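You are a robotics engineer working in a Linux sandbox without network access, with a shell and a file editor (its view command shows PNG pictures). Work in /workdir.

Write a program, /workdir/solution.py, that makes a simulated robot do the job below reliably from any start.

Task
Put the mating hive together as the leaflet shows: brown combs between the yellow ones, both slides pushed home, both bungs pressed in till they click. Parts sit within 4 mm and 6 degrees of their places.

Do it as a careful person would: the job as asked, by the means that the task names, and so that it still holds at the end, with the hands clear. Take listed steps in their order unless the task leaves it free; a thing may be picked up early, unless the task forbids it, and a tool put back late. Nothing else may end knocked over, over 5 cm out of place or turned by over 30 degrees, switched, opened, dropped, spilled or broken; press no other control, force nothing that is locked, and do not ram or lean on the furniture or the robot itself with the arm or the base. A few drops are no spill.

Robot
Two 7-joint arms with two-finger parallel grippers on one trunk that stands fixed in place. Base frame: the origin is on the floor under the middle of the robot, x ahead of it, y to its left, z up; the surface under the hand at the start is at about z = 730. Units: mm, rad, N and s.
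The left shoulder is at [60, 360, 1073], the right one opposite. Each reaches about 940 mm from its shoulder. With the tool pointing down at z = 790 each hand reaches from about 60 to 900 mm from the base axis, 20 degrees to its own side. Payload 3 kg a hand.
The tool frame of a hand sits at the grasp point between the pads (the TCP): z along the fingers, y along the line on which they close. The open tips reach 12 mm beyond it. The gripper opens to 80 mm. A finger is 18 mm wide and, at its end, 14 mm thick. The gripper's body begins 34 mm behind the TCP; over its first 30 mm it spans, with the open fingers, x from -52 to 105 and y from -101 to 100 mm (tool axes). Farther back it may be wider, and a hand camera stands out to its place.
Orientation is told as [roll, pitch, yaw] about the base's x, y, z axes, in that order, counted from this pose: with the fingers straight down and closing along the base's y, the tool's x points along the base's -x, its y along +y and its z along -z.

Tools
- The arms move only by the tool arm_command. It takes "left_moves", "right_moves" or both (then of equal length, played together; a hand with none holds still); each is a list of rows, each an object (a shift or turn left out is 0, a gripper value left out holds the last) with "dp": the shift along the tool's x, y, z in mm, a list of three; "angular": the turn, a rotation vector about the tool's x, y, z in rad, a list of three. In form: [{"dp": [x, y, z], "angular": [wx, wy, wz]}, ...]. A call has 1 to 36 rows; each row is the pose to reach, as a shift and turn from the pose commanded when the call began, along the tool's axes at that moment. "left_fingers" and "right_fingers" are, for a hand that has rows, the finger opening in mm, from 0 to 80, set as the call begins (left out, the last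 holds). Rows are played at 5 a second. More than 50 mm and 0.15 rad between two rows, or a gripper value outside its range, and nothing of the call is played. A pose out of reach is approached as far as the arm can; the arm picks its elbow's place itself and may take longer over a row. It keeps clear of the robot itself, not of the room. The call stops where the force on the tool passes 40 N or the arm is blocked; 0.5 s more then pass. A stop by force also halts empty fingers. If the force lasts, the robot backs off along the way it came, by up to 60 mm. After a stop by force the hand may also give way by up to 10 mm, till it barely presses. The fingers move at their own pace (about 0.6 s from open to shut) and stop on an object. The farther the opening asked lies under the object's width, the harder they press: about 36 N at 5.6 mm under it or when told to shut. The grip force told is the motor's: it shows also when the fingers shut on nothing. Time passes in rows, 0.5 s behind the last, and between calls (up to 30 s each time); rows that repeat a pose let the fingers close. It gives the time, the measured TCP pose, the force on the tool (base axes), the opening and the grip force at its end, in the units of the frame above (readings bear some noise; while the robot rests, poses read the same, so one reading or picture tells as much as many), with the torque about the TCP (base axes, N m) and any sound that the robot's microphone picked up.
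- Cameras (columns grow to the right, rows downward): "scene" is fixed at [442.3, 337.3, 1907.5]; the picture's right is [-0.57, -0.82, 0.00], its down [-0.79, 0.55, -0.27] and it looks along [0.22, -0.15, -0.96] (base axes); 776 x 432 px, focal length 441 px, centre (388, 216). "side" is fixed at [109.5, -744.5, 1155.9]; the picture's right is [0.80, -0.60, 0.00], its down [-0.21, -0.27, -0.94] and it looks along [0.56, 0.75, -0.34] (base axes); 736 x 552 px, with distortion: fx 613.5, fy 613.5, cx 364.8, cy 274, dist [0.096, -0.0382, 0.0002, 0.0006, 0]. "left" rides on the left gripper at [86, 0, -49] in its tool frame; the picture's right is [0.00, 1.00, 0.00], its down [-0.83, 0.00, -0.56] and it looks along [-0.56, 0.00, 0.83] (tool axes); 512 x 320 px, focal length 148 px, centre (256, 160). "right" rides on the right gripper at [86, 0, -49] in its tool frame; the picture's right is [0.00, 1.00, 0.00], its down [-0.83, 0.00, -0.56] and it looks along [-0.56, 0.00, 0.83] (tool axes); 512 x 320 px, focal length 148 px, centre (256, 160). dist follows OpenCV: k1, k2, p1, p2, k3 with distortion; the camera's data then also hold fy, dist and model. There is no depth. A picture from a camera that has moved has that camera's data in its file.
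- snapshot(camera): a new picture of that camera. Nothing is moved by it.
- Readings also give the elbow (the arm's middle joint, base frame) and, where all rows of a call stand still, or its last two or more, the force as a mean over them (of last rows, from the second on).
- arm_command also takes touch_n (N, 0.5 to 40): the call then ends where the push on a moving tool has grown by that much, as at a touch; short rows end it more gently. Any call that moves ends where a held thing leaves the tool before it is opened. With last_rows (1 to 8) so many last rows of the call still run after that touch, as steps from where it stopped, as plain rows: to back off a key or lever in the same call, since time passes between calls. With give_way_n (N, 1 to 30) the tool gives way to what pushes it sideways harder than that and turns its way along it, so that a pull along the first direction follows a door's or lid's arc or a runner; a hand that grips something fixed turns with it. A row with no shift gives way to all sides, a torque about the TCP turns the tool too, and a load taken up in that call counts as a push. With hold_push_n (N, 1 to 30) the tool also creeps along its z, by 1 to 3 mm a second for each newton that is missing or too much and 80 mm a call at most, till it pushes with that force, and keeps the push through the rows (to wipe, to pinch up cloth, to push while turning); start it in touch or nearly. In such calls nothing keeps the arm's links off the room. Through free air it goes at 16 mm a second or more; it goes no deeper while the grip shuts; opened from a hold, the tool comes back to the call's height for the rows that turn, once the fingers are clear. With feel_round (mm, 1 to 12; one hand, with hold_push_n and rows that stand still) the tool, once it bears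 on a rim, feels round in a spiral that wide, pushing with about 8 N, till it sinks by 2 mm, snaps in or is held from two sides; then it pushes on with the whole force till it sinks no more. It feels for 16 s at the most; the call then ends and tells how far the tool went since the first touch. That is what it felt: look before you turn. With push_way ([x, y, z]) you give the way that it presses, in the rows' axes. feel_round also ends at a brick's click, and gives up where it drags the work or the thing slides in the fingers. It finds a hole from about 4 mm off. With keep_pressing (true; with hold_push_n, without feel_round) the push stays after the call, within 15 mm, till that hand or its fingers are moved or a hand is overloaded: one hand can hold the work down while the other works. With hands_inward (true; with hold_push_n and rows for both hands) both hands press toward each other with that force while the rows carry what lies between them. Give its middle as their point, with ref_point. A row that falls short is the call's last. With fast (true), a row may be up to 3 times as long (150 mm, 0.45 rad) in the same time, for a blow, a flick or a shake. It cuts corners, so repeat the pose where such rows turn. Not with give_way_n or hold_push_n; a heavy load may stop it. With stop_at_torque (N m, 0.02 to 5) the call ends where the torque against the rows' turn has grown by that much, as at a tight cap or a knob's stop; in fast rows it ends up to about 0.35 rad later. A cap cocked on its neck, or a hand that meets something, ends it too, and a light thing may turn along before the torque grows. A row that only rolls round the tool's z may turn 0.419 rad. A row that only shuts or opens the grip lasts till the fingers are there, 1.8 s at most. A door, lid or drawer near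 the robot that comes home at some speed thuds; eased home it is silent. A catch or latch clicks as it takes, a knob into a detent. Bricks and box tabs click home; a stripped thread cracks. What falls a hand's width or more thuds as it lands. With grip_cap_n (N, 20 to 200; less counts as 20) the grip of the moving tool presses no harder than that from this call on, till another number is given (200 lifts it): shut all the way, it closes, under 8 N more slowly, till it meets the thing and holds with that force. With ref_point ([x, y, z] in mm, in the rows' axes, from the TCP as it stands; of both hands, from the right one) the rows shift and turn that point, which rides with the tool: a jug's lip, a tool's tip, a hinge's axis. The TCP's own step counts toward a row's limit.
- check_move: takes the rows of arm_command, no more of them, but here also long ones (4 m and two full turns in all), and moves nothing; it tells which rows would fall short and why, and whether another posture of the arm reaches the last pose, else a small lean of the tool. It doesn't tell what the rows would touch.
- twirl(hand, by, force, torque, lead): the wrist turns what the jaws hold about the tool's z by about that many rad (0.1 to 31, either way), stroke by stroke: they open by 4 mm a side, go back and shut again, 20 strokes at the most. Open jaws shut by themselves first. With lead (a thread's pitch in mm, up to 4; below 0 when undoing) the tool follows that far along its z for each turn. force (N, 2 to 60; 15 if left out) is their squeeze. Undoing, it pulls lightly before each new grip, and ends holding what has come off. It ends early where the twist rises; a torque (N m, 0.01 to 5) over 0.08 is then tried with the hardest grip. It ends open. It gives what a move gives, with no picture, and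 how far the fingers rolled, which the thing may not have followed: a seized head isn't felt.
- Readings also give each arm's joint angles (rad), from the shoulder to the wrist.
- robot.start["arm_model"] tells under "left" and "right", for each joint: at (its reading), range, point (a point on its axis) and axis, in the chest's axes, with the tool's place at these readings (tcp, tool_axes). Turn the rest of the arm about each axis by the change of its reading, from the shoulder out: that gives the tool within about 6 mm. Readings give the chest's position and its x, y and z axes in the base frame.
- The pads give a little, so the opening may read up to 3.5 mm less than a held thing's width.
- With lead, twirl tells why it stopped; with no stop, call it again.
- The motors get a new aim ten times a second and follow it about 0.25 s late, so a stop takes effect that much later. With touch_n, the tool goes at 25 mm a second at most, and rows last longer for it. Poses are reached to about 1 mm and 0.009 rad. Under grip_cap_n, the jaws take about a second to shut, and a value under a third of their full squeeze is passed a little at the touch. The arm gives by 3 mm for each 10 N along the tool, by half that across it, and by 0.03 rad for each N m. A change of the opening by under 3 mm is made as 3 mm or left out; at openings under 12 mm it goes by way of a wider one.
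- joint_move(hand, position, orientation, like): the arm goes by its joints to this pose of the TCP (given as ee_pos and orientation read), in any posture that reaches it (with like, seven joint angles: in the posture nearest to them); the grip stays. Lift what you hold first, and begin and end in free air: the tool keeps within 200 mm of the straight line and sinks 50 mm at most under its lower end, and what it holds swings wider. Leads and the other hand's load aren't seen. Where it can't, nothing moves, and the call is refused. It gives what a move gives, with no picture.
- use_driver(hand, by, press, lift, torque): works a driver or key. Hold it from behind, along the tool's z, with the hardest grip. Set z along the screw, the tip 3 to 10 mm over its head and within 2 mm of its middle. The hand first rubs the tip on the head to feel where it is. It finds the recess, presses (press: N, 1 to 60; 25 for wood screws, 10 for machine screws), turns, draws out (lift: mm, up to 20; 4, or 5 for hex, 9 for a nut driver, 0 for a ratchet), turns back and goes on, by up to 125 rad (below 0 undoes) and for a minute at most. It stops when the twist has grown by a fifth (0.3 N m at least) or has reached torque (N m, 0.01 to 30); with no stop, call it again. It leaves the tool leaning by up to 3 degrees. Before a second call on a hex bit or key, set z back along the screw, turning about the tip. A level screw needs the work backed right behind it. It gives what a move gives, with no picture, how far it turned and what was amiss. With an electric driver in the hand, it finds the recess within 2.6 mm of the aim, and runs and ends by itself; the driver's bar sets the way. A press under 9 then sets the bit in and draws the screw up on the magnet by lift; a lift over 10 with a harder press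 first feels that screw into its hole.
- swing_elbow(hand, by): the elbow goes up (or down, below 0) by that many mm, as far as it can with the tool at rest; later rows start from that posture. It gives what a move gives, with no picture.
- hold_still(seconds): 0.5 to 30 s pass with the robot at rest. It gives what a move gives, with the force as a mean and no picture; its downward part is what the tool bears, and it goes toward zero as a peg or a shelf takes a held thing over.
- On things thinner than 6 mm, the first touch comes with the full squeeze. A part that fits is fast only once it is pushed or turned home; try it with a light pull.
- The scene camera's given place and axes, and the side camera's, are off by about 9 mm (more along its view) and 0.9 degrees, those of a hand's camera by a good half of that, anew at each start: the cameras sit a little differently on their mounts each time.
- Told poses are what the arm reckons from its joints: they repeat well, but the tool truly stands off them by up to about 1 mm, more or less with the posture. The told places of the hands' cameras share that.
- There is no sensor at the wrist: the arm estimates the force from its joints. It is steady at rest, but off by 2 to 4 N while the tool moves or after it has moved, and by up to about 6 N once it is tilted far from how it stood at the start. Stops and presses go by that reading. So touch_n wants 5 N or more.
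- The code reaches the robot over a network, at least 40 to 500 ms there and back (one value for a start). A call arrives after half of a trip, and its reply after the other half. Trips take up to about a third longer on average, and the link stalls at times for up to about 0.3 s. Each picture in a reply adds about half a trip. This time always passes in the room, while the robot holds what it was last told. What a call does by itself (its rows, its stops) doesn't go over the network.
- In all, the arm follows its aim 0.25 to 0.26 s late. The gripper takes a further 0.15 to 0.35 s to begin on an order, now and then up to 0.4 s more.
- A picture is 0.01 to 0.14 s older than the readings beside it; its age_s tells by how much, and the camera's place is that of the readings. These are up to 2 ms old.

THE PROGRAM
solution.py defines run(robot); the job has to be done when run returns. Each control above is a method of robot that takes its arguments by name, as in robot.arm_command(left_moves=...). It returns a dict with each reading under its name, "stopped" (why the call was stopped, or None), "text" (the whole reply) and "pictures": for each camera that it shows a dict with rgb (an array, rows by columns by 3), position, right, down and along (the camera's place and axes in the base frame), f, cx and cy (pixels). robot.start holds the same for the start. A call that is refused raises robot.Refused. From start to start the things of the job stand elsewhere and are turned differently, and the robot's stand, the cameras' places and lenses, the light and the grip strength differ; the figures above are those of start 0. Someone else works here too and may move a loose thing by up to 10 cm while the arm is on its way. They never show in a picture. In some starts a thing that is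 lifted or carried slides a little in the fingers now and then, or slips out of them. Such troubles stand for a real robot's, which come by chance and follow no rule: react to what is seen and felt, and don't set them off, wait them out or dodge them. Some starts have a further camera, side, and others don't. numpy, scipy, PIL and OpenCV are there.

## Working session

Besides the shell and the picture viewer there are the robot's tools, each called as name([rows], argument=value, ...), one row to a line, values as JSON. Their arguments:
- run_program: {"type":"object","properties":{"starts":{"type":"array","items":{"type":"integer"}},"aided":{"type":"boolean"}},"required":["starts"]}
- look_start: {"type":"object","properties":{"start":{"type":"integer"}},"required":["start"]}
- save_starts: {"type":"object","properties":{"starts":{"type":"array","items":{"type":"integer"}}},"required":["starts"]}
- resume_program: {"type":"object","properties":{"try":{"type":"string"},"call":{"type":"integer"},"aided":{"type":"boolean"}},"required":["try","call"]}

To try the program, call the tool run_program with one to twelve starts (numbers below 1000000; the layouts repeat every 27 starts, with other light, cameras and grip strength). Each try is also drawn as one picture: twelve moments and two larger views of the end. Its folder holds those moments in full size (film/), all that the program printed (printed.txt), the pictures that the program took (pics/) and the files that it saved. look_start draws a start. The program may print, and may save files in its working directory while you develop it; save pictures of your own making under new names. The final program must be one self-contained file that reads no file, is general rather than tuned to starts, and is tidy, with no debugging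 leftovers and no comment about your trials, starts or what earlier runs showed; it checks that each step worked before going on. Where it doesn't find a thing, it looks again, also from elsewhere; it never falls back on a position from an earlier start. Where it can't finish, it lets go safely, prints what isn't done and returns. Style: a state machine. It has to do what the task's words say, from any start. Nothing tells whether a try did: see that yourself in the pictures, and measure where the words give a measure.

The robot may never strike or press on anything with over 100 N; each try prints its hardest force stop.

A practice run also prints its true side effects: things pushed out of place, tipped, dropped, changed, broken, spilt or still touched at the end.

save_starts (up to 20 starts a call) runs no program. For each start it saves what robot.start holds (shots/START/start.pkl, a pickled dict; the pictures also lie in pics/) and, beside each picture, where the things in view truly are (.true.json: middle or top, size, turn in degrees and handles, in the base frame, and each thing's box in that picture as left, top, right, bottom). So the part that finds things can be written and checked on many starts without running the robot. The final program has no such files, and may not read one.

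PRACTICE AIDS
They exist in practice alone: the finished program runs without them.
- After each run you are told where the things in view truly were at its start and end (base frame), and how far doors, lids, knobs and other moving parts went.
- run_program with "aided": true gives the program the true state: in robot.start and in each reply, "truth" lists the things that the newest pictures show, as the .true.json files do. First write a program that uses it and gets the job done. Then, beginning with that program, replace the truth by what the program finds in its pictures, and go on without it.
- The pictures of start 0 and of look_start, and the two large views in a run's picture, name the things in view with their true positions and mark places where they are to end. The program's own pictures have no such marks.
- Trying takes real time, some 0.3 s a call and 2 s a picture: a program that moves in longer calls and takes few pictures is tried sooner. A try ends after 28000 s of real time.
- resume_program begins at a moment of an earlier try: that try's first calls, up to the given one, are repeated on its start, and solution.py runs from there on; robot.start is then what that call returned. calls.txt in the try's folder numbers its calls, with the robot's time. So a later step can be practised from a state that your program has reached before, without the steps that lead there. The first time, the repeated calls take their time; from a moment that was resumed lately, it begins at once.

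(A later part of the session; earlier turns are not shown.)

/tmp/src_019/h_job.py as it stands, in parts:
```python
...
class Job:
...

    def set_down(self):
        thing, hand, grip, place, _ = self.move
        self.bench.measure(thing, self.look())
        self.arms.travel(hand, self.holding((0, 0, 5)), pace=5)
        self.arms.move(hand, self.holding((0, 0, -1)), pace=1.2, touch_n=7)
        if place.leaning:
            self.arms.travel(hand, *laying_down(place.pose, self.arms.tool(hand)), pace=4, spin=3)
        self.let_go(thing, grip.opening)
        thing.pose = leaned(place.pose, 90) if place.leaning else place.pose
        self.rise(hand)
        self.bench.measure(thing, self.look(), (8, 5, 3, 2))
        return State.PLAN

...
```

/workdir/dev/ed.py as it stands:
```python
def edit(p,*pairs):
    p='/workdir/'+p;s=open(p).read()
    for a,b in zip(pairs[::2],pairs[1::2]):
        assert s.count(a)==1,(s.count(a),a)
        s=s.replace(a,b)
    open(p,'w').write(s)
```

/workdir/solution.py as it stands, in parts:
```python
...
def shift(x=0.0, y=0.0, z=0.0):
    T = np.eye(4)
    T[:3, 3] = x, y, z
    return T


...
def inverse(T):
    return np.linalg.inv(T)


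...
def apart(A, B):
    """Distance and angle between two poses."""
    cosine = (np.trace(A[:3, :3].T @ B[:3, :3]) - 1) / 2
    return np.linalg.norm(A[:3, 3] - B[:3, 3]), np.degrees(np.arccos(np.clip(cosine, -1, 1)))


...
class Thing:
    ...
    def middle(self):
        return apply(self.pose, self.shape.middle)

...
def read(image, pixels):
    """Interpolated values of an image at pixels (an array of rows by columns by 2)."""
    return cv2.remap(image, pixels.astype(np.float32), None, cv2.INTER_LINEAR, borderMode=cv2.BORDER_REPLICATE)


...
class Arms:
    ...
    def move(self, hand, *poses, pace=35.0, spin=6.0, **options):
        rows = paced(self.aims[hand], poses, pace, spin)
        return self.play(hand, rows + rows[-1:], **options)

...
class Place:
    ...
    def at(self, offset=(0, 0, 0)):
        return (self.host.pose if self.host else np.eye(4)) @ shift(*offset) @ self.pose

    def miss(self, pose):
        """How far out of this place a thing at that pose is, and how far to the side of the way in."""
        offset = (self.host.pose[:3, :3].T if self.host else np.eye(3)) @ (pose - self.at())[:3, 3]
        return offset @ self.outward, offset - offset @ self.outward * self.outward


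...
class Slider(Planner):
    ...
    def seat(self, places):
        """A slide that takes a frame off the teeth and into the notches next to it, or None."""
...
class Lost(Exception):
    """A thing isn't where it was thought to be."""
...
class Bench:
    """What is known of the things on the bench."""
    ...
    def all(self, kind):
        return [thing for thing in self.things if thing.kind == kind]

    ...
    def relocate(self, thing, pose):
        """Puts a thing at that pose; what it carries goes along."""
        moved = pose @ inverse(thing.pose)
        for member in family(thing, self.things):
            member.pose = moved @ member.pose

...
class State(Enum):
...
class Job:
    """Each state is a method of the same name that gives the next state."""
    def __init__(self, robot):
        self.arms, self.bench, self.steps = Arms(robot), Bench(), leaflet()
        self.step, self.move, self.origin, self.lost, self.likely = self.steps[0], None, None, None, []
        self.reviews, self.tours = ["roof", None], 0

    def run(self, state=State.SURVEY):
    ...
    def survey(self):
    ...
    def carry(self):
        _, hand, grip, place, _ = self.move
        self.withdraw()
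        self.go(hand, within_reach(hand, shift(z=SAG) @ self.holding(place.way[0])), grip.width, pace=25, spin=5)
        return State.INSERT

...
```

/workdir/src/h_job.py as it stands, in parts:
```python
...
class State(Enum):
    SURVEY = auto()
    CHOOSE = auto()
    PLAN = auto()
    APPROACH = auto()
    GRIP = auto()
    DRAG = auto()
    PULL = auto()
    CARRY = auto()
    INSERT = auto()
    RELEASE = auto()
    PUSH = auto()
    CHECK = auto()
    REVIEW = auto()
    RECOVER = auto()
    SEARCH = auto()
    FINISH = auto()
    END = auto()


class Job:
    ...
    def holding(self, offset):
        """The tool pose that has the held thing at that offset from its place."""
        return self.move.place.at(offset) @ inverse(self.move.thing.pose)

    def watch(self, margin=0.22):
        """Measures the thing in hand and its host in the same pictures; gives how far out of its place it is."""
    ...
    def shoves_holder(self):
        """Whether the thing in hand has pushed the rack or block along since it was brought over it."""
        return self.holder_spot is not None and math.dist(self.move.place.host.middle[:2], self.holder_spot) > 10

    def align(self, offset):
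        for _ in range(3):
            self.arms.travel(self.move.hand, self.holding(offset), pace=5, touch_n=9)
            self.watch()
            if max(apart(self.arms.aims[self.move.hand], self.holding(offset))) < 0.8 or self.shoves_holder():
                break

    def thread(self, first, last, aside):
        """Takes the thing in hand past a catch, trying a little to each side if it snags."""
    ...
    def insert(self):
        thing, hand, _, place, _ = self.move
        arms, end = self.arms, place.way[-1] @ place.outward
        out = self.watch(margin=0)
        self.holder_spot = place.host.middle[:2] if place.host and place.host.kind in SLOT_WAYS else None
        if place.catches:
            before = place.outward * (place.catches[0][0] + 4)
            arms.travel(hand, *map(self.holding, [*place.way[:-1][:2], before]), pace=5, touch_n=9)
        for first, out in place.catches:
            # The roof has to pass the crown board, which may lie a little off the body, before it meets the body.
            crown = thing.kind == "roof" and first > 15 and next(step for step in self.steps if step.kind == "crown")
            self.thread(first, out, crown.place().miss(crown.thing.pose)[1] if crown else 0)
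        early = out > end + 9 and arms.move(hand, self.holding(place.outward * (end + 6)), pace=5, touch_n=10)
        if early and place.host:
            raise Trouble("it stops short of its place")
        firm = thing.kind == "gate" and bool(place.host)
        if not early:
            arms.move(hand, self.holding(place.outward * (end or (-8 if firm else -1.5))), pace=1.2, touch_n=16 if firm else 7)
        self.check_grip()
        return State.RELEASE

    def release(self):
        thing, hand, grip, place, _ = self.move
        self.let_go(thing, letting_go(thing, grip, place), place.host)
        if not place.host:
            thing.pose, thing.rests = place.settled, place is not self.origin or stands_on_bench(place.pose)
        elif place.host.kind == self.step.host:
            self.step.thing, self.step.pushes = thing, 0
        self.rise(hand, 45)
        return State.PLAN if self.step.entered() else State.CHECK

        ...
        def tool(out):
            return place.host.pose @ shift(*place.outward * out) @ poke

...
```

View /tmp/a.png

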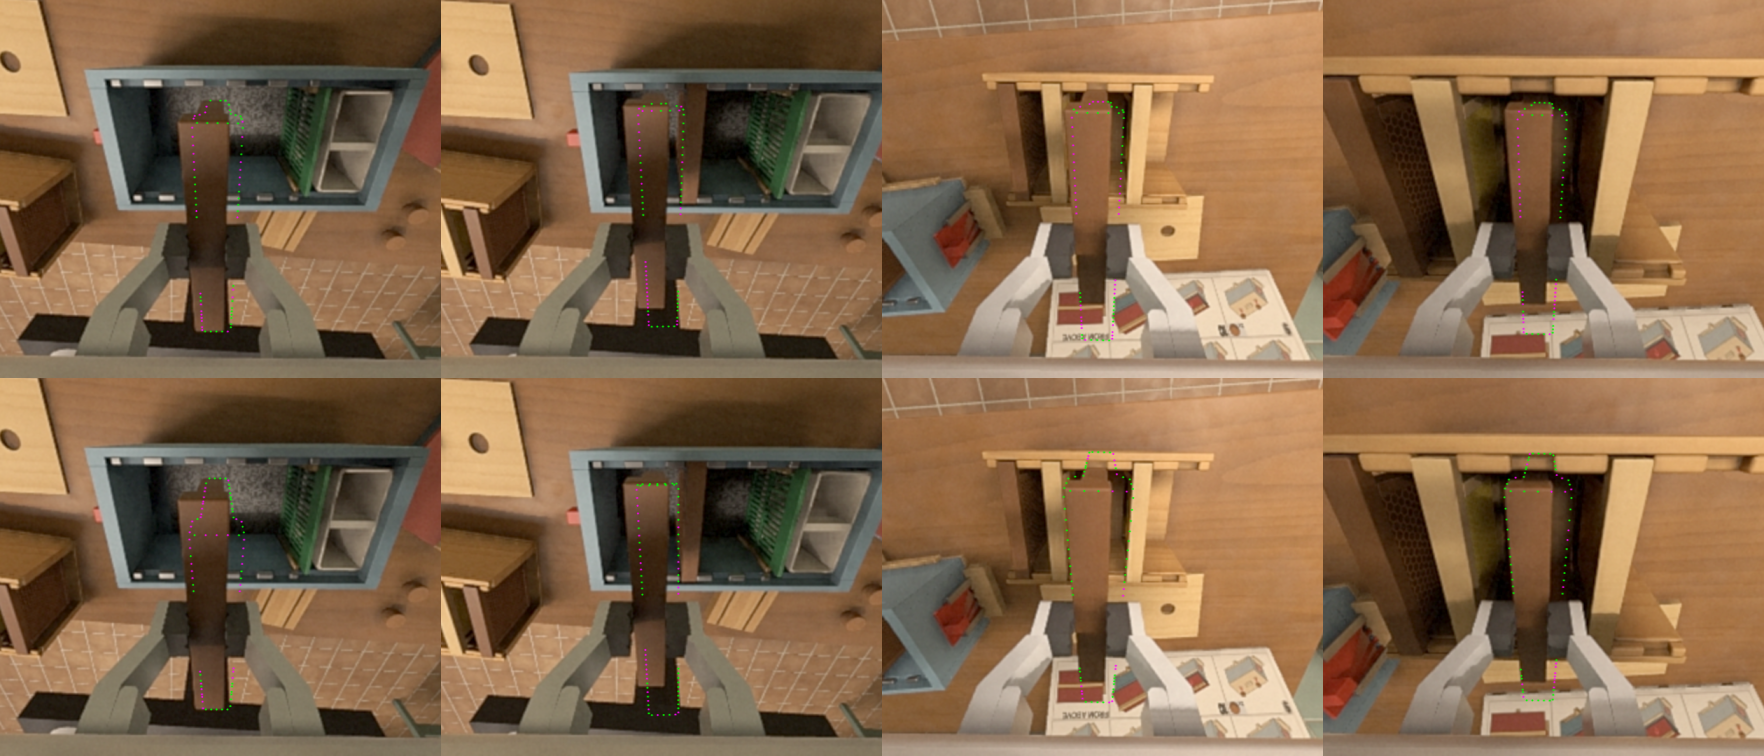

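```bash
cd /workdir && cat src/*.py > clean_068.py && awk 'length>130' clean_068.py; cat src/z_run.py; cat src/[a-y]*.py > solution.py && cat >> solution.py <<'EOF'


def run(robot):
    J = Job(robot)
    J.survey()
    J.step = next(s for s in J.steps if s.kind == "comb")
    rack = J.bench.all("rack")[0]
    state = State.PLAN
    def go(state, until):
        for _ in range(25):
            if state in until:
                break
            print(state.name, round(J.arms.reply["clock"]), rack.middle.round(1))
            try:
                state = getattr(J, state.name.lower())()
            except (Trouble, Lost) as e:
                print("  setback", e); J.step.setbacks += 1; J.lost = getattr(e, "thing", None); state = State.RECOVER
        return state
    state = go(state, [State.CARRY])
    state = J.carry()
    real = Bench.measure_held
    Bench.measure_held = lambda *a: None
    held = J.bench.held
    true = held.pose
    J.move = J.move._replace(place=J.origin)
    held.pose = true @ shift(0, 11, 0)
    align = J.align
    def loud(offset):
        align(offset); print("  aligned", rack.middle.round(1), J.shoves_holder())
    J.align = loud
    state = go(State.CARRY, [State.CHOOSE, State.PLAN])
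    Bench.measure_held = real
    state = go(State.PLAN, [State.CHOOSE])
    print("done", J.step.done, rack.middle.round(1))
EOF
timeout 30 python -c "import solution"
```

```text
def run(robot):
    Job(robot).run()
```

run_program(starts=[361,357])

```text
start 361: the program ran to its end; ended at 281 s after 135 calls; force stops 1, the hardest at 40 N; side effects: hive frame1 is still touched; picture: runs/068_start361/film.png
truly, at the start (base frame, mm): hive body middle [902.0, 12.0, 792.0], turned 168.0 degrees; floor slide middle [625.0, 98.0, 740.0], turned -85.0 degrees; entrance slide middle [637.0, -65.0, 772.0], turned -103.0 degrees; queen grid middle [623.0, -128.0, 788.0], turned -103.0 degrees; syrup feeder middle [580.0, -228.0, 779.0], turned -89.0 degrees; foundation frame middle [631.0, 314.0, 794.0], turned -94.0 degrees; comb frame middle [639.0, 434.0, 794.0], turned -94.0 degrees; comb frame middle [634.0, 354.0, 794.0], turned -94.0 degrees; comb frame middle [628.0, 275.0, 794.0], turned -94.0 degrees; foundation frame middle [636.0, 394.0, 794.0], turned -94.0 degrees; crown board middle [834.0, 383.0, 743.0], turned 92.0 degrees; hive roof middle [901.0, -316.0, 775.0], turned -24.0 degrees; cork bung middle [592.0, -314.0, 741.0], turned 9.0 degrees; cork bung middle [655.0, -310.0, 741.0], turned 36.0 degrees; frame rack middle [634.0, 354.0, 783.0], turned -94.0 degrees; slotted block middle [629.0, -102.0, 743.0], turned -103.0 degrees
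truly, at the end (base frame, mm): hive body middle [860.0, 7.0, 792.0], turned -120.0 degrees; floor slide middle [625.0, 98.0, 740.0], turned -85.0 degrees; entrance slide middle [637.0, -65.0, 772.0], turned -103.0 degrees; queen grid middle [623.0, -128.0, 788.0], turned -103.0 degrees; syrup feeder middle [580.0, -228.0, 779.0], turned -89.0 degrees; foundation frame middle [627.0, 317.0, 794.0], turned -91.0 degrees; comb frame middle [51.0, 88.0, 1070.0], turned 90.0 degrees; comb frame middle [628.0, 357.0, 794.0], turned -91.0 degrees; comb frame middle [626.0, 277.0, 794.0], turned -91.0 degrees; foundation frame middle [628.0, 397.0, 794.0], turned -91.0 degrees; crown board middle [834.0, 383.0, 743.0], turned 92.0 degrees; hive roof middle [901.0, -316.0, 775.0], turned -24.0 degrees; cork bung middle [592.0, -314.0, 741.0], turned 9.0 degrees; cork bung middle [655.0, -310.0, 741.0], turned 36.0 degrees
 asked; the commanded pose now lies on the row's line, as far along as the tool got
RECOVER 185 [633.5 355.6 783.3]
CARRY 186 [633.5 355.6 783.3]
INSERT 190 [633.5 355.6 783.3]
  setback the left arm stopped: stopped in row 10 (left hand): the force on the tool changed by as much as was asked; the commanded pose now lies on the row's line, as far along as the tool got
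RECOVER 193 [633.4 355.7 783.3]
CARRY 195 [633.4 355.7 783.3]
INSERT 198 [633.4 355.7 783.3]
  setback the left arm stopped: stopped in row 10 (left hand): the force on the tool changed by as much as was asked; the commanded pose now lies on the row's line, as far along as the tool got
RECOVER 202 [628.9 358.4 783.2]
CARRY 203 [628.9 358.4 783.2]
INSERT 206 [628.9 358.4 783.2]
  setback the left arm stopped: stopped in row 9 (left hand): the force on the tool changed by as much as was asked; the commanded pose now lies on the row's line, as far along as the tool got
RECOVER 209 [628.6 358.3 783.3]
CARRY 211 [628.6 358.3 783.3]
PLAN 214 [628.6 358.3 783.3]
APPROACH 214 [628.6 358.3 783.3]
  setback the left arm stopped: stopped in row 7 (left hand): the force on the tool passed its limit at 40 N (the readings are from after the stop); the commanded pose is now the measured one
RECOVER 217 [628.6 358.3 783.3]
CARRY 219 [628.6 358.3 783.3]
  setback the left arm stopped: out of reach
RECOVER 228 [628.6 358.3 783.3]
CARRY 230 [628.6 358.3 783.3]
  setback the left arm stopped: out of reach
RECOVER 233 [628.6 358.3 783.3]
CARRY 234 [628.6 358.3 783.3]
  setback the left arm stopped: out of reach
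RECOVER 238 [628.6 358.3 783.3]
CARRY 239 [628.6 358.3 783.3]
  setback the left arm stopped: out of reach
RECOVER 246 [628.6 358.3 783.3]
CARRY 248 [628.6 358.3 783.3]
  setback the left arm stopped: out of reach
RECOVER 251 [628.6 358.3 783.3]
CARRY 252 [628.6 358.3 783.3]
  setback the left arm stopped: out of reach
RECOVER 256 [628.6 358.3 783.3]
CARRY 257 [628.6 358.3 783.3]
  setback the left arm stopped: out of reach
RECOVER 260 [628.6 358.3 783.3]
CARRY 262 [628.6 358.3 783.3]
  setback the left arm stopped: out of reach
RECOVER 265 [628.6 358.3 783.3]
CARRY 267 [628.6 358.3 783.3]
  setback the left arm stopped: out of reach
RECOVER 270 [628.6 358.3 783.3]
CARRY 272 [628.6 358.3 783.3]
  setback the left arm stopped: out of reach
RECOVER 275 [628.6 358.3 783.3]
CARRY 276 [628.6 358.3 783.3]
  setback the left arm stopped: out of reach
RECOVER 280 [628.6 358.3 783.3]
done False [628.6 358.3 783.3]

start 357: the program ran to its end; ended at 278 s after 120 calls; force stops 1, the hardest at 43 N; side effects: hive frame1 is still touched; picture: runs/068_start357/film.png
truly, at the start (base frame, mm): hive body middle [823.0, 14.0, 792.0], turned -95.0 degrees; floor slide middle [639.0, 45.0, 740.0], turned -86.0 degrees; entrance slide middle [620.0, -163.0, 772.0], turned -73.0 degrees; queen grid middle [639.0, -224.0, 788.0], turned -73.0 degrees; syrup feeder middle [646.0, -310.0, 779.0], turned -81.0 degrees; foundation frame middle [610.0, 287.0, 794.0], turned -84.0 degrees; comb frame middle [598.0, 406.0, 794.0], turned -84.0 degrees; comb frame middle [606.0, 327.0, 794.0], turned -84.0 degrees; comb frame middle [614.0, 247.0, 794.0], turned -84.0 degrees; foundation frame middle [602.0, 366.0, 794.0], turned -84.0 degrees; crown board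 middle [788.0, 348.0, 743.0], turned -91.0 degrees; hive roof middle [863.0, -359.0, 775.0], turned -113.0 degrees; cork bung middle [658.0, -485.0, 741.0], turned -32.0 degrees; cork bung middle [582.0, -381.0, 741.0], turned 66.0 degrees; frame rack middle [606.0, 327.0, 783.0], turned -84.0 degrees; slotted block middle [631.0, -199.0, 743.0], turned -73.0 degrees
truly, at the end (base frame, mm): hive body middle [823.0, 14.0, 792.0], turned -95.0 degrees; floor slide middle [639.0, 45.0, 740.0], turned -86.0 degrees; entrance slide middle [620.0, -163.0, 772.0], turned -73.0 degrees; queen grid middle [639.0, -224.0, 788.0], turned -73.0 degrees; syrup feeder middle [646.0, -310.0, 779.0], turned -81.0 degrees; foundation frame middle [609.0, 287.0, 794.0], turned -83.0 degrees; comb frame middle [-95.0, 122.0, 1074.0], turned -90.0 degrees; comb frame middle [604.0, 327.0, 794.0], turned -83.0 degrees; comb frame middle [614.0, 248.0, 794.0], turned -83.0 degrees; foundation frame middle [599.0, 367.0, 794.0], turned -83.0 degrees; crown board middle [788.0, 348.0, 743.0], turned -91.0 degrees; hive roof middle [863.0, -359.0, 775.0], turned -113.0 degrees; cork bung middle [658.0, -485.0, 741.0], turned -32.0 degrees; cork bung middle [582.0, -381.0, 741.0], turned 66.0 degrees; slotted block middle [631.0, -199.0, 743.0], turned -73.0 degrees
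asked; the commanded pose now lies on the row's line, as far along as the tool got
RECOVER 170 [604.1 327.5 783.3]
CARRY 172 [604.1 327.5 783.3]
INSERT 176 [604.1 327.5 783.3]
  setback the left arm stopped: stopped in row 10 (left hand): the force on the tool changed by as much as was asked; the commanded pose now lies on the row's line, as far along as the tool got
RECOVER 180 [604.1 327.5 783.3]
CARRY 182 [604.1 327.5 783.3]
INSERT 185 [604.1 327.5 783.3]
  setback the left arm stopped: stopped in row 11 (left hand): the force on the tool changed by as much as was asked; the commanded pose now lies on the row's line, as far along as the tool got
RECOVER 190 [603.7 327.4 783.2]
CARRY 191 [603.7 327.4 783.2]
INSERT 195 [603.7 327.4 783.2]
  setback the left arm stopped: stopped in row 11 (left hand): the force on the tool changed by as much as was asked; the commanded pose now lies on the row's line, as far along as the tool got
RECOVER 200 [604.  327.5 783.3]
CARRY 201 [604.  327.5 783.3]
PLAN 205 [604.  327.5 783.3]
APPROACH 205 [604.  327.5 783.3]
  setback the left arm stopped: stopped in row 7 (left hand): the force on the tool passed its limit at 43 N (the readings are from after the stop); the commanded pose is now the measured one
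RECOVER 208 [604.  327.5 783.3]
CARRY 209 [604.  327.5 783.3]
  setback the left arm stopped: out of reach
RECOVER 219 [604.  327.5 783.3]
CARRY 221 [604.  327.5 783.3]
  setback the left arm stopped: out of reach
RECOVER 225 [604.  327.5 783.3]
CARRY 226 [604.  327.5 783.3]
  setback the left arm stopped: out of reach
RECOVER 231 [604.  327.5 783.3]
CARRY 232 [604.  327.5 783.3]
  setback the left arm stopped: out of reach
RECOVER 238 [604.  327.5 783.3]
CARRY 240 [604.  327.5 783.3]
  setback the left arm stopped: out of reach
RECOVER 244 [604.  327.5 783.3]
CARRY 245 [604.  327.5 783.3]
  setback the left arm stopped: out of reach
RECOVER 249 [604.  327.5 783.3]
CARRY 251 [604.  327.5 783.3]
  setback the left arm stopped: out of reach
RECOVER 254 [604.  327.5 783.3]
CARRY 256 [604.  327.5 783.3]
  setback the left arm stopped: out of reach
RECOVER 260 [604.  327.5 783.3]
CARRY 261 [604.  327.5 783.3]
  setback the left arm stopped: out of reach
RECOVER 265 [604.  327.5 783.3]
CARRY 267 [604.  327.5 783.3]
  setback the left arm stopped: out of reach
RECOVER 270 [604.  327.5 783.3]
CARRY 272 [604.  327.5 783.3]
  setback the left arm stopped: out of reach
RECOVER 276 [604.  327.5 783.3]
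done False [604.  327.5 783.3]
```

```bash
cd /workdir && cat src/[a-y]*.py > solution.py && cat >> solution.py <<'EOF'


def run(robot):
    J = Job(robot)
    J.survey()
    J.step = next(s for s in J.steps if s.kind == "comb")
    rack = J.bench.all("rack")[0]
    def go(state, until):
        for _ in range(14):
            if state in until:
                return state
            print(state.name, round(J.arms.reply["clock"]), rack.middle.round(1))
            try:
                state = getattr(J, state.name.lower())()
            except (Trouble, Lost) as e:
                print("  setback", str(e)[:70]); J.step.setbacks += 1; J.lost = getattr(e, "thing", None); state = State.RECOVER
    if not go(State.PLAN, [State.CARRY]):
        return
    real, align, thread = Bench.measure_held, J.align, J.thread
    J.move = J.move._replace(place=J.origin)
    def loud(offset):
        align(offset); print("  aligned", rack.middle.round(1), J.shoves_holder())
    def spoilt(*a):
        Bench.measure_held = lambda *a: None
        J.bench.held.pose = J.bench.held.pose @ shift(0, 10, 0)
        J.thread = thread
        thread(*a)
    J.align, J.thread = loud, spoilt
    state = go(State.CARRY, [State.CHOOSE, State.PLAN])
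    Bench.measure_held = real
    if state and not J.bench.held:
        go(State.PLAN, [State.CHOOSE])
    print("done", J.step.done, rack.middle.round(1))
EOF
timeout 30 python -c "import solution"
```

```text
(no output)
```

run_program(starts=[361,357])

```text
start 361: the program ran to its end; ended at 212 s after 91 calls; force stops 0; side effects: hive frame1 is still touched; picture: runs/069_start361/film.png
truly, at the start (base frame, mm): hive body middle [902.0, 12.0, 792.0], turned 168.0 degrees; floor slide middle [625.0, 98.0, 740.0], turned -85.0 degrees; entrance slide middle [637.0, -65.0, 772.0], turned -103.0 degrees; queen grid middle [623.0, -128.0, 788.0], turned -103.0 degrees; syrup feeder middle [580.0, -228.0, 779.0], turned -89.0 degrees; foundation frame middle [631.0, 314.0, 794.0], turned -94.0 degrees; comb frame middle [639.0, 434.0, 794.0], turned -94.0 degrees; comb frame middle [634.0, 354.0, 794.0], turned -94.0 degrees; comb frame middle [628.0, 275.0, 794.0], turned -94.0 degrees; foundation frame middle [636.0, 394.0, 794.0], turned -94.0 degrees; crown board middle [834.0, 383.0, 743.0], turned 92.0 degrees; hive roof middle [901.0, -316.0, 775.0], turned -24.0 degrees; cork bung middle [592.0, -314.0, 741.0], turned 9.0 degrees; cork bung middle [655.0, -310.0, 741.0], turned 36.0 degrees; frame rack middle [634.0, 354.0, 783.0], turned -94.0 degrees; slotted block middle [629.0, -102.0, 743.0], turned -103.0 degrees
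truly, at the end (base frame, mm): hive body middle [859.0, 7.0, 792.0], turned -120.0 degrees; floor slide middle [625.0, 98.0, 740.0], turned -85.0 degrees; entrance slide middle [637.0, -65.0, 772.0], turned -103.0 degrees; queen grid middle [623.0, -128.0, 788.0], turned -103.0 degrees; syrup feeder middle [580.0, -228.0, 779.0], turned -89.0 degrees; foundation frame middle [626.0, 317.0, 794.0], turned -91.0 degrees; comb frame middle [616.0, 437.0, 908.0], turned -92.0 degrees; comb frame middle [627.0, 357.0, 794.0], turned -91.0 degrees; comb frame middle [626.0, 278.0, 794.0], turned -91.0 degrees; foundation frame middle [627.0, 397.0, 794.0], turned -91.0 degrees; crown board middle [834.0, 383.0, 743.0], turned 92.0 degrees; hive roof middle [901.0, -316.0, 775.0], turned -24.0 degrees; cork bung middle [592.0, -314.0, 741.0], turned 9.0 degrees; cork bung middle [655.0, -310.0, 741.0], turned 36.0 degrees; frame rack middle [627.0, 357.0, 783.0], turned -91.0 degrees; leaflet middle [1039.0, 455.0, 863.0], turned -88.0 degrees
PLAN 52 [633.8 355.3 783.2]
APPROACH 52 [633.8 355.3 783.2]
GRIP 84 [633.8 355.3 783.2]
DRAG 92 [633.8 355.3 783.2]
PLAN 105 [633.8 355.3 783.2]
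APPROACH 105 [633.8 355.3 783.2]
GRIP 117 [634.1 355.4 783.2]
CARRY 125 [634.7 355.4 783.2]
INSERT 130 [634.7 355.4 783.2]
  setback the rack isn't where it was
RECOVER 137 [634.8 355.4 783.2]
SEARCH 139 [634.8 355.4 783.2]
CARRY 172 [628.9 360.5 783.3]
INSERT 189 [628.9 360.5 783.3]
  setback the left arm stopped: stopped in row 10 (left hand): the force on the 
RECOVER 192 [630.7 357.4 783.2]
CARRY 193 [630.7 357.4 783.2]
INSERT 196 [630.7 357.4 783.2]
  setback the left arm stopped: stopped in row 10 (left hand): the force on the 
RECOVER 200 [630.6 357.4 783.2]
CARRY 201 [630.6 357.4 783.2]
INSERT 204 [630.6 357.4 783.2]
  setback the left arm stopped: stopped in row 10 (left hand): the force on the 
RECOVER 207 [630.3 357.4 783.3]
CARRY 209 [630.3 357.4 783.3]
done False [630.3 357.4 783.3]

start 357: the program ran to its end; ended at 199 s after 84 calls; force stops 0; side effects: hive frame1 is still touched; picture: runs/069_start357/film.png
truly, at the start (base frame, mm): hive body middle [823.0, 14.0, 792.0], turned -95.0 degrees; floor slide middle [639.0, 45.0, 740.0], turned -86.0 degrees; entrance slide middle [620.0, -163.0, 772.0], turned -73.0 degrees; queen grid middle [639.0, -224.0, 788.0], turned -73.0 degrees; syrup feeder middle [646.0, -310.0, 779.0], turned -81.0 degrees; foundation frame middle [610.0, 287.0, 794.0], turned -84.0 degrees; comb frame middle [598.0, 406.0, 794.0], turned -84.0 degrees; comb frame middle [606.0, 327.0, 794.0], turned -84.0 degrees; comb frame middle [614.0, 247.0, 794.0], turned -84.0 degrees; foundation frame middle [602.0, 366.0, 794.0], turned -84.0 degrees; crown board middle [788.0, 348.0, 743.0], turned -91.0 degrees; hive roof middle [863.0, -359.0, 775.0], turned -113.0 degrees; cork bung middle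 [658.0, -485.0, 741.0], turned -32.0 degrees; cork bung middle [582.0, -381.0, 741.0], turned 66.0 degrees; frame rack middle [606.0, 327.0, 783.0], turned -84.0 degrees; slotted block middle [631.0, -199.0, 743.0], turned -73.0 degrees
truly, at the end (base frame, mm): hive body middle [823.0, 14.0, 792.0], turned -95.0 degrees; floor slide middle [639.0, 45.0, 740.0], turned -86.0 degrees; entrance slide middle [620.0, -163.0, 772.0], turned -73.0 degrees; queen grid middle [639.0, -224.0, 788.0], turned -73.0 degrees; syrup feeder middle [646.0, -310.0, 779.0], turned -81.0 degrees; foundation frame middle [600.0, 290.0, 794.0], turned -77.0 degrees; comb frame middle [563.0, 404.0, 912.0], turned -79.0 degrees; comb frame middle [591.0, 328.0, 794.0], turned -78.0 degrees; comb frame middle [609.0, 251.0, 794.0], turned -77.0 degrees; foundation frame middle [583.0, 367.0, 794.0], turned -77.0 degrees; crown board middle [788.0, 348.0, 743.0], turned -91.0 degrees; hive roof middle [863.0, -359.0, 775.0], turned -113.0 degrees; cork bung middle [658.0, -485.0, 741.0], turned -32.0 degrees; cork bung middle [582.0, -381.0, 741.0], turned 66.0 degrees; frame rack middle [591.0, 329.0, 783.0], turned -77.0 degrees; slotted block middle [631.0, -199.0, 743.0], turned -73.0 degrees
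PLAN 58 [605.8 328.2 783.3]
APPROACH 58 [605.8 328.2 783.3]
GRIP 88 [605.6 327.8 783.3]
CARRY 98 [605.8 327.6 783.3]
INSERT 102 [605.8 327.6 783.3]
  aligned [597.7 328.  783.3] False
  setback the rack isn't where it was
RECOVER 120 [597.7 328.  783.2]
SEARCH 123 [597.7 328.  783.2]
CARRY 157 [593.3 332.9 783.3]
INSERT 170 [593.3 332.9 783.3]
  setback the left arm stopped: stopped in row 11 (left hand): the force on the 
RECOVER 174 [594.5 329.2 783.2]
CARRY 176 [594.5 329.2 783.2]
INSERT 180 [594.5 329.2 783.2]
  setback the left arm stopped: stopped in row 11 (left hand): the force on the 
RECOVER 184 [593.9 329.1 783.3]
CARRY 186 [593.9 329.1 783.3]
INSERT 189 [593.9 329.1 783.3]
  setback the left arm stopped: stopped in row 11 (left hand): the force on the 
RECOVER 194 [593.  329.  783.2]
CARRY 195 [593.  329.  783.2]
done False [593.  329.  783.2]
```

```bash
cd /workdir && tail -n 34 solution.py > /tmp/harness.py && cp src_bak_14/h_job.py src/h_job.py && cat > /tmp/e.py <<'EOF'
exec(open('dev/ed.py').read())
edit('src/h_job.py',
'''        self.reviews, self.tours = ["roof", None], 0
''','''        self.reviews, self.tours, self.rack_spot = ["roof", None], 0, None
''',
'''            self.watch()
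            if max(apart(self.arms.aims[self.move.hand], self.holding(offset))) < 0.8:
''','''            self.watch()
            if self.rack_spot and math.dist(self.move.place.host.middle, self.rack_spot) > 7:
                raise Lost(self.move.place.host)
            if max(apart(self.arms.aims[self.move.hand], self.holding(offset))) < 0.8:
''',
'''        out = self.watch(margin=0)
''','''        out = self.watch(margin=0)
        self.rack_spot = place.host and place.host.kind == "rack" and place.host.middle.tolist()
''',
'''            self.thread(first, out, crown.place().miss(crown.thing.pose)[1] if crown else 0)
''','''            try:
                self.thread(first, out, crown.place().miss(crown.thing.pose)[1] if crown else 0)
            except Lost:
                if not self.rack_spot:
                    raise
                return State.SET_DOWN
''',
'''    INSERT = auto()
''','''    INSERT = auto()
    SET_DOWN = auto()
''',
'''    def release(self):
''','''    def set_down(self):
        """A frame that sits askew in the fingers shoves the rack along; lowered and let go, it finds its own seat."""
        thing, hand, _, place, _ = self.move
        self.arms.move(hand, shift(z=-15) @ self.arms.tool(hand), pace=1.2, touch_n=7)
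        self.bench.relocate(thing, inverse(self.arms.tool(hand)) @ place.at())
        return State.RELEASE

    def release(self):
''')
EOF
timeout 20 python /tmp/e.py; diff src/h_job.py src_bak_14/h_job.py | grep -c '^<'; cat src/*.py > clean_070.py; awk 'length>130' clean_070.py; head -5 /tmp/harness.py; sed -i 's/, J.shoves_holder())/)/' /tmp/harness.py; cat src/[a-y]*.py > solution.py; sed -n '/^def run/,$p' /tmp/harness.py | sed '1i\\n' >> solution.py; tail -36 solution.py | head -8; timeout 30 python -c "import solution; print(solution.run)"
```

```text
18
        return State.END


def run(robot):
    J = Job(robot)
        for hand in HANDS:
            self.park(hand)
        return State.END


def run(robot):
    J = Job(robot)
    J.survey()
<function run at 0x7f05db4d6700>
```

run_program(starts=[361,357])

```text
start 361: the program ran to its end; ended at 198 s after 89 calls; force stops 0; side effects: none; picture: runs/070_start361/film.png
truly, at the start (base frame, mm): hive body middle [902.0, 12.0, 792.0], turned 168.0 degrees; floor slide middle [625.0, 98.0, 740.0], turned -85.0 degrees; entrance slide middle [637.0, -65.0, 772.0], turned -103.0 degrees; queen grid middle [623.0, -128.0, 788.0], turned -103.0 degrees; syrup feeder middle [580.0, -228.0, 779.0], turned -89.0 degrees; foundation frame middle [631.0, 314.0, 794.0], turned -94.0 degrees; comb frame middle [639.0, 434.0, 794.0], turned -94.0 degrees; comb frame middle [634.0, 354.0, 794.0], turned -94.0 degrees; comb frame middle [628.0, 275.0, 794.0], turned -94.0 degrees; foundation frame middle [636.0, 394.0, 794.0], turned -94.0 degrees; crown board middle [834.0, 383.0, 743.0], turned 92.0 degrees; hive roof middle [901.0, -316.0, 775.0], turned -24.0 degrees; cork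 bung middle [592.0, -314.0, 741.0], turned 9.0 degrees; cork bung middle [655.0, -310.0, 741.0], turned 36.0 degrees; frame rack middle [634.0, 354.0, 783.0], turned -94.0 degrees; slotted block middle [629.0, -102.0, 743.0], turned -103.0 degrees
truly, at the end (base frame, mm): hive body middle [861.0, 7.0, 792.0], turned -121.0 degrees; floor slide middle [625.0, 98.0, 740.0], turned -85.0 degrees; entrance slide middle [637.0, -65.0, 772.0], turned -103.0 degrees; queen grid middle [623.0, -128.0, 788.0], turned -103.0 degrees; syrup feeder middle [580.0, -228.0, 779.0], turned -89.0 degrees; foundation frame middle [628.0, 316.0, 794.0], turned -92.0 degrees; comb frame middle [627.0, 436.0, 800.0], turned -93.0 degrees; comb frame middle [629.0, 356.0, 794.0], turned -92.0 degrees; comb frame middle [627.0, 276.0, 794.0], turned -92.0 degrees; foundation frame middle [631.0, 396.0, 794.0], turned -92.0 degrees; crown board middle [834.0, 383.0, 743.0], turned 92.0 degrees; hive roof middle [901.0, -316.0, 775.0], turned -24.0 degrees; cork bung middle [592.0, -314.0, 741.0], turned 9.0 degrees; cork bung middle [655.0, -310.0, 741.0], turned 36.0 degrees; frame rack middle [629.0, 356.0, 783.0], turned -92.0 degrees
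PLAN 52 [633.8 355.2 783.2]
APPROACH 52 [633.8 355.2 783.2]
GRIP 83 [633.8 355.2 783.2]
DRAG 91 [633.8 355.2 783.2]
PLAN 104 [633.8 355.2 783.2]
APPROACH 104 [633.8 355.2 783.2]
GRIP 116 [634.4 355.4 783.2]
CARRY 124 [634.6 355.4 783.2]
INSERT 128 [634.6 355.4 783.2]
SET_DOWN 136 [634.9 355.3 783.2]
RELEASE 139 [634.9 355.3 783.2]
CHECK 143 [634.9 355.3 783.2]
PLAN 143 [628.8 355.6 783.2]
APPROACH 143 [628.8 355.6 783.2]
GRIP 145 [629.  355.6 783.2]
  setback the rack isn't where it was
RECOVER 148 [629.  355.6 783.2]
SEARCH 150 [629.  355.6 783.2]
done False [629.4 357.1 783.3]

start 357: the program ran to its end; ended at 173 s after 74 calls; force stops 0; side effects: none; picture: runs/070_start357/film.png
truly, at the start (base frame, mm): hive body middle [823.0, 14.0, 792.0], turned -95.0 degrees; floor slide middle [639.0, 45.0, 740.0], turned -86.0 degrees; entrance slide middle [620.0, -163.0, 772.0], turned -73.0 degrees; queen grid middle [639.0, -224.0, 788.0], turned -73.0 degrees; syrup feeder middle [646.0, -310.0, 779.0], turned -81.0 degrees; foundation frame middle [610.0, 287.0, 794.0], turned -84.0 degrees; comb frame middle [598.0, 406.0, 794.0], turned -84.0 degrees; comb frame middle [606.0, 327.0, 794.0], turned -84.0 degrees; comb frame middle [614.0, 247.0, 794.0], turned -84.0 degrees; foundation frame middle [602.0, 366.0, 794.0], turned -84.0 degrees; crown board middle [788.0, 348.0, 743.0], turned -91.0 degrees; hive roof middle [863.0, -359.0, 775.0], turned -113.0 degrees; cork bung middle [658.0, -485.0, 741.0], turned -32.0 degrees; cork bung middle [582.0, -381.0, 741.0], turned 66.0 degrees; frame rack middle [606.0, 327.0, 783.0], turned -84.0 degrees; slotted block middle [631.0, -199.0, 743.0], turned -73.0 degrees
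truly, at the end (base frame, mm): hive body middle [823.0, 15.0, 792.0], turned -95.0 degrees; floor slide middle [639.0, 45.0, 740.0], turned -86.0 degrees; entrance slide middle [620.0, -163.0, 772.0], turned -73.0 degrees; queen grid middle [639.0, -224.0, 788.0], turned -73.0 degrees; syrup feeder middle [646.0, -310.0, 779.0], turned -81.0 degrees; foundation frame middle [604.0, 289.0, 794.0], turned -80.0 degrees; comb frame middle [826.0, 30.0, 805.0], turned 85.0 degrees; comb frame middle [597.0, 328.0, 794.0], turned -80.0 degrees; comb frame middle [611.0, 250.0, 794.0], turned -80.0 degrees; foundation frame middle [590.0, 368.0, 794.0], turned -80.0 degrees; crown board middle [788.0, 348.0, 743.0], turned -91.0 degrees; hive roof middle [863.0, -359.0, 775.0], turned -113.0 degrees; cork bung middle [658.0, -485.0, 741.0], turned -32.0 degrees; cork bung middle [582.0, -381.0, 741.0], turned 66.0 degrees; leaflet middle [1039.0, 255.0, 863.0], turned -96.0 degrees; slotted block middle [631.0, -199.0, 743.0], turned -73.0 degrees
PLAN 58 [605.8 328.3 783.3]
APPROACH 58 [605.8 328.3 783.3]
GRIP 90 [605.7 328.  783.3]
CARRY 99 [605.9 327.8 783.3]
INSERT 103 [605.9 327.8 783.3]
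SET_DOWN 117 [597.3 328.5 783.4]
RELEASE 122 [597.3 328.5 783.4]
CHECK 126 [597.3 328.5 783.4]
PLAN 126 [596.8 329.  783.3]
APPROACH 126 [596.8 329.  783.3]
GRIP 128 [596.9 329.6 783.3]
CARRY 137 [596.9 329.7 783.3]
INSERT 153 [596.9 329.7 783.3]
  aligned [596.9 329.7 783.3]
RELEASE 168 [596.9 329.7 783.3]
CHECK 172 [596.9 329.7 783.3]
done True [596.9 329.7 783.3]
```

```bash
cd /workdir && cat > /tmp/e.py <<'EOF'
exec(open('dev/ed.py').read())
edit('src/h_job.py',
'''        self.rack_spot = place.host and place.host.kind == "rack" and place.host.middle.tolist()
''','''        self.rack_spot = place.host.middle.tolist() if place.host and place.host.kind == "rack" else None
''')
EOF
timeout 20 python /tmp/e.py; cat src/*.py > solution.py; cp solution.py clean_071.py; rm -f clean_068.py clean_070.py; cp -r src src_bak_15; awk 'length>130' solution.py; timeout 30 python -c "import solution; print('imports')"; diff clean_066.py solution.py; tail -4 solution.py
```

```text
imports
2228a2229
>     SET_DOWN = auto()
2245c2246
<         self.reviews, self.tours = ["roof", None], 0
---
>         self.reviews, self.tours, self.rack_spot = ["roof", None], 0, None
2368a2370,2371
>             if self.rack_spot and math.dist(self.move.place.host.middle, self.rack_spot) > 7:
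>                 raise Lost(self.move.place.host)
2543a2547
>         self.rack_spot = place.host.middle.tolist() if place.host and place.host.kind == "rack" else None
2550c2554,2559
<             self.thread(first, out, crown.place().miss(crown.thing.pose)[1] if crown else 0)
---
>             try:
>                 self.thread(first, out, crown.place().miss(crown.thing.pose)[1] if crown else 0)
>             except Lost:
>                 if not self.rack_spot:
>                     raise
>                 return State.SET_DOWN
2557a2567,2573
>         return State.RELEASE
> 
>     def set_down(self):
>         """A frame that sits askew in the fingers shoves the rack along; lowered and let go, it finds its own seat."""
>         thing, hand, _, place, _ = self.move
>         self.arms.move(hand, shift(z=-15) @ self.arms.tool(hand), pace=1.2, touch_n=7)
>         self.bench.relocate(thing, inverse(self.arms.tool(hand)) @ place.at())


def run(robot):
    Job(robot).run()
```

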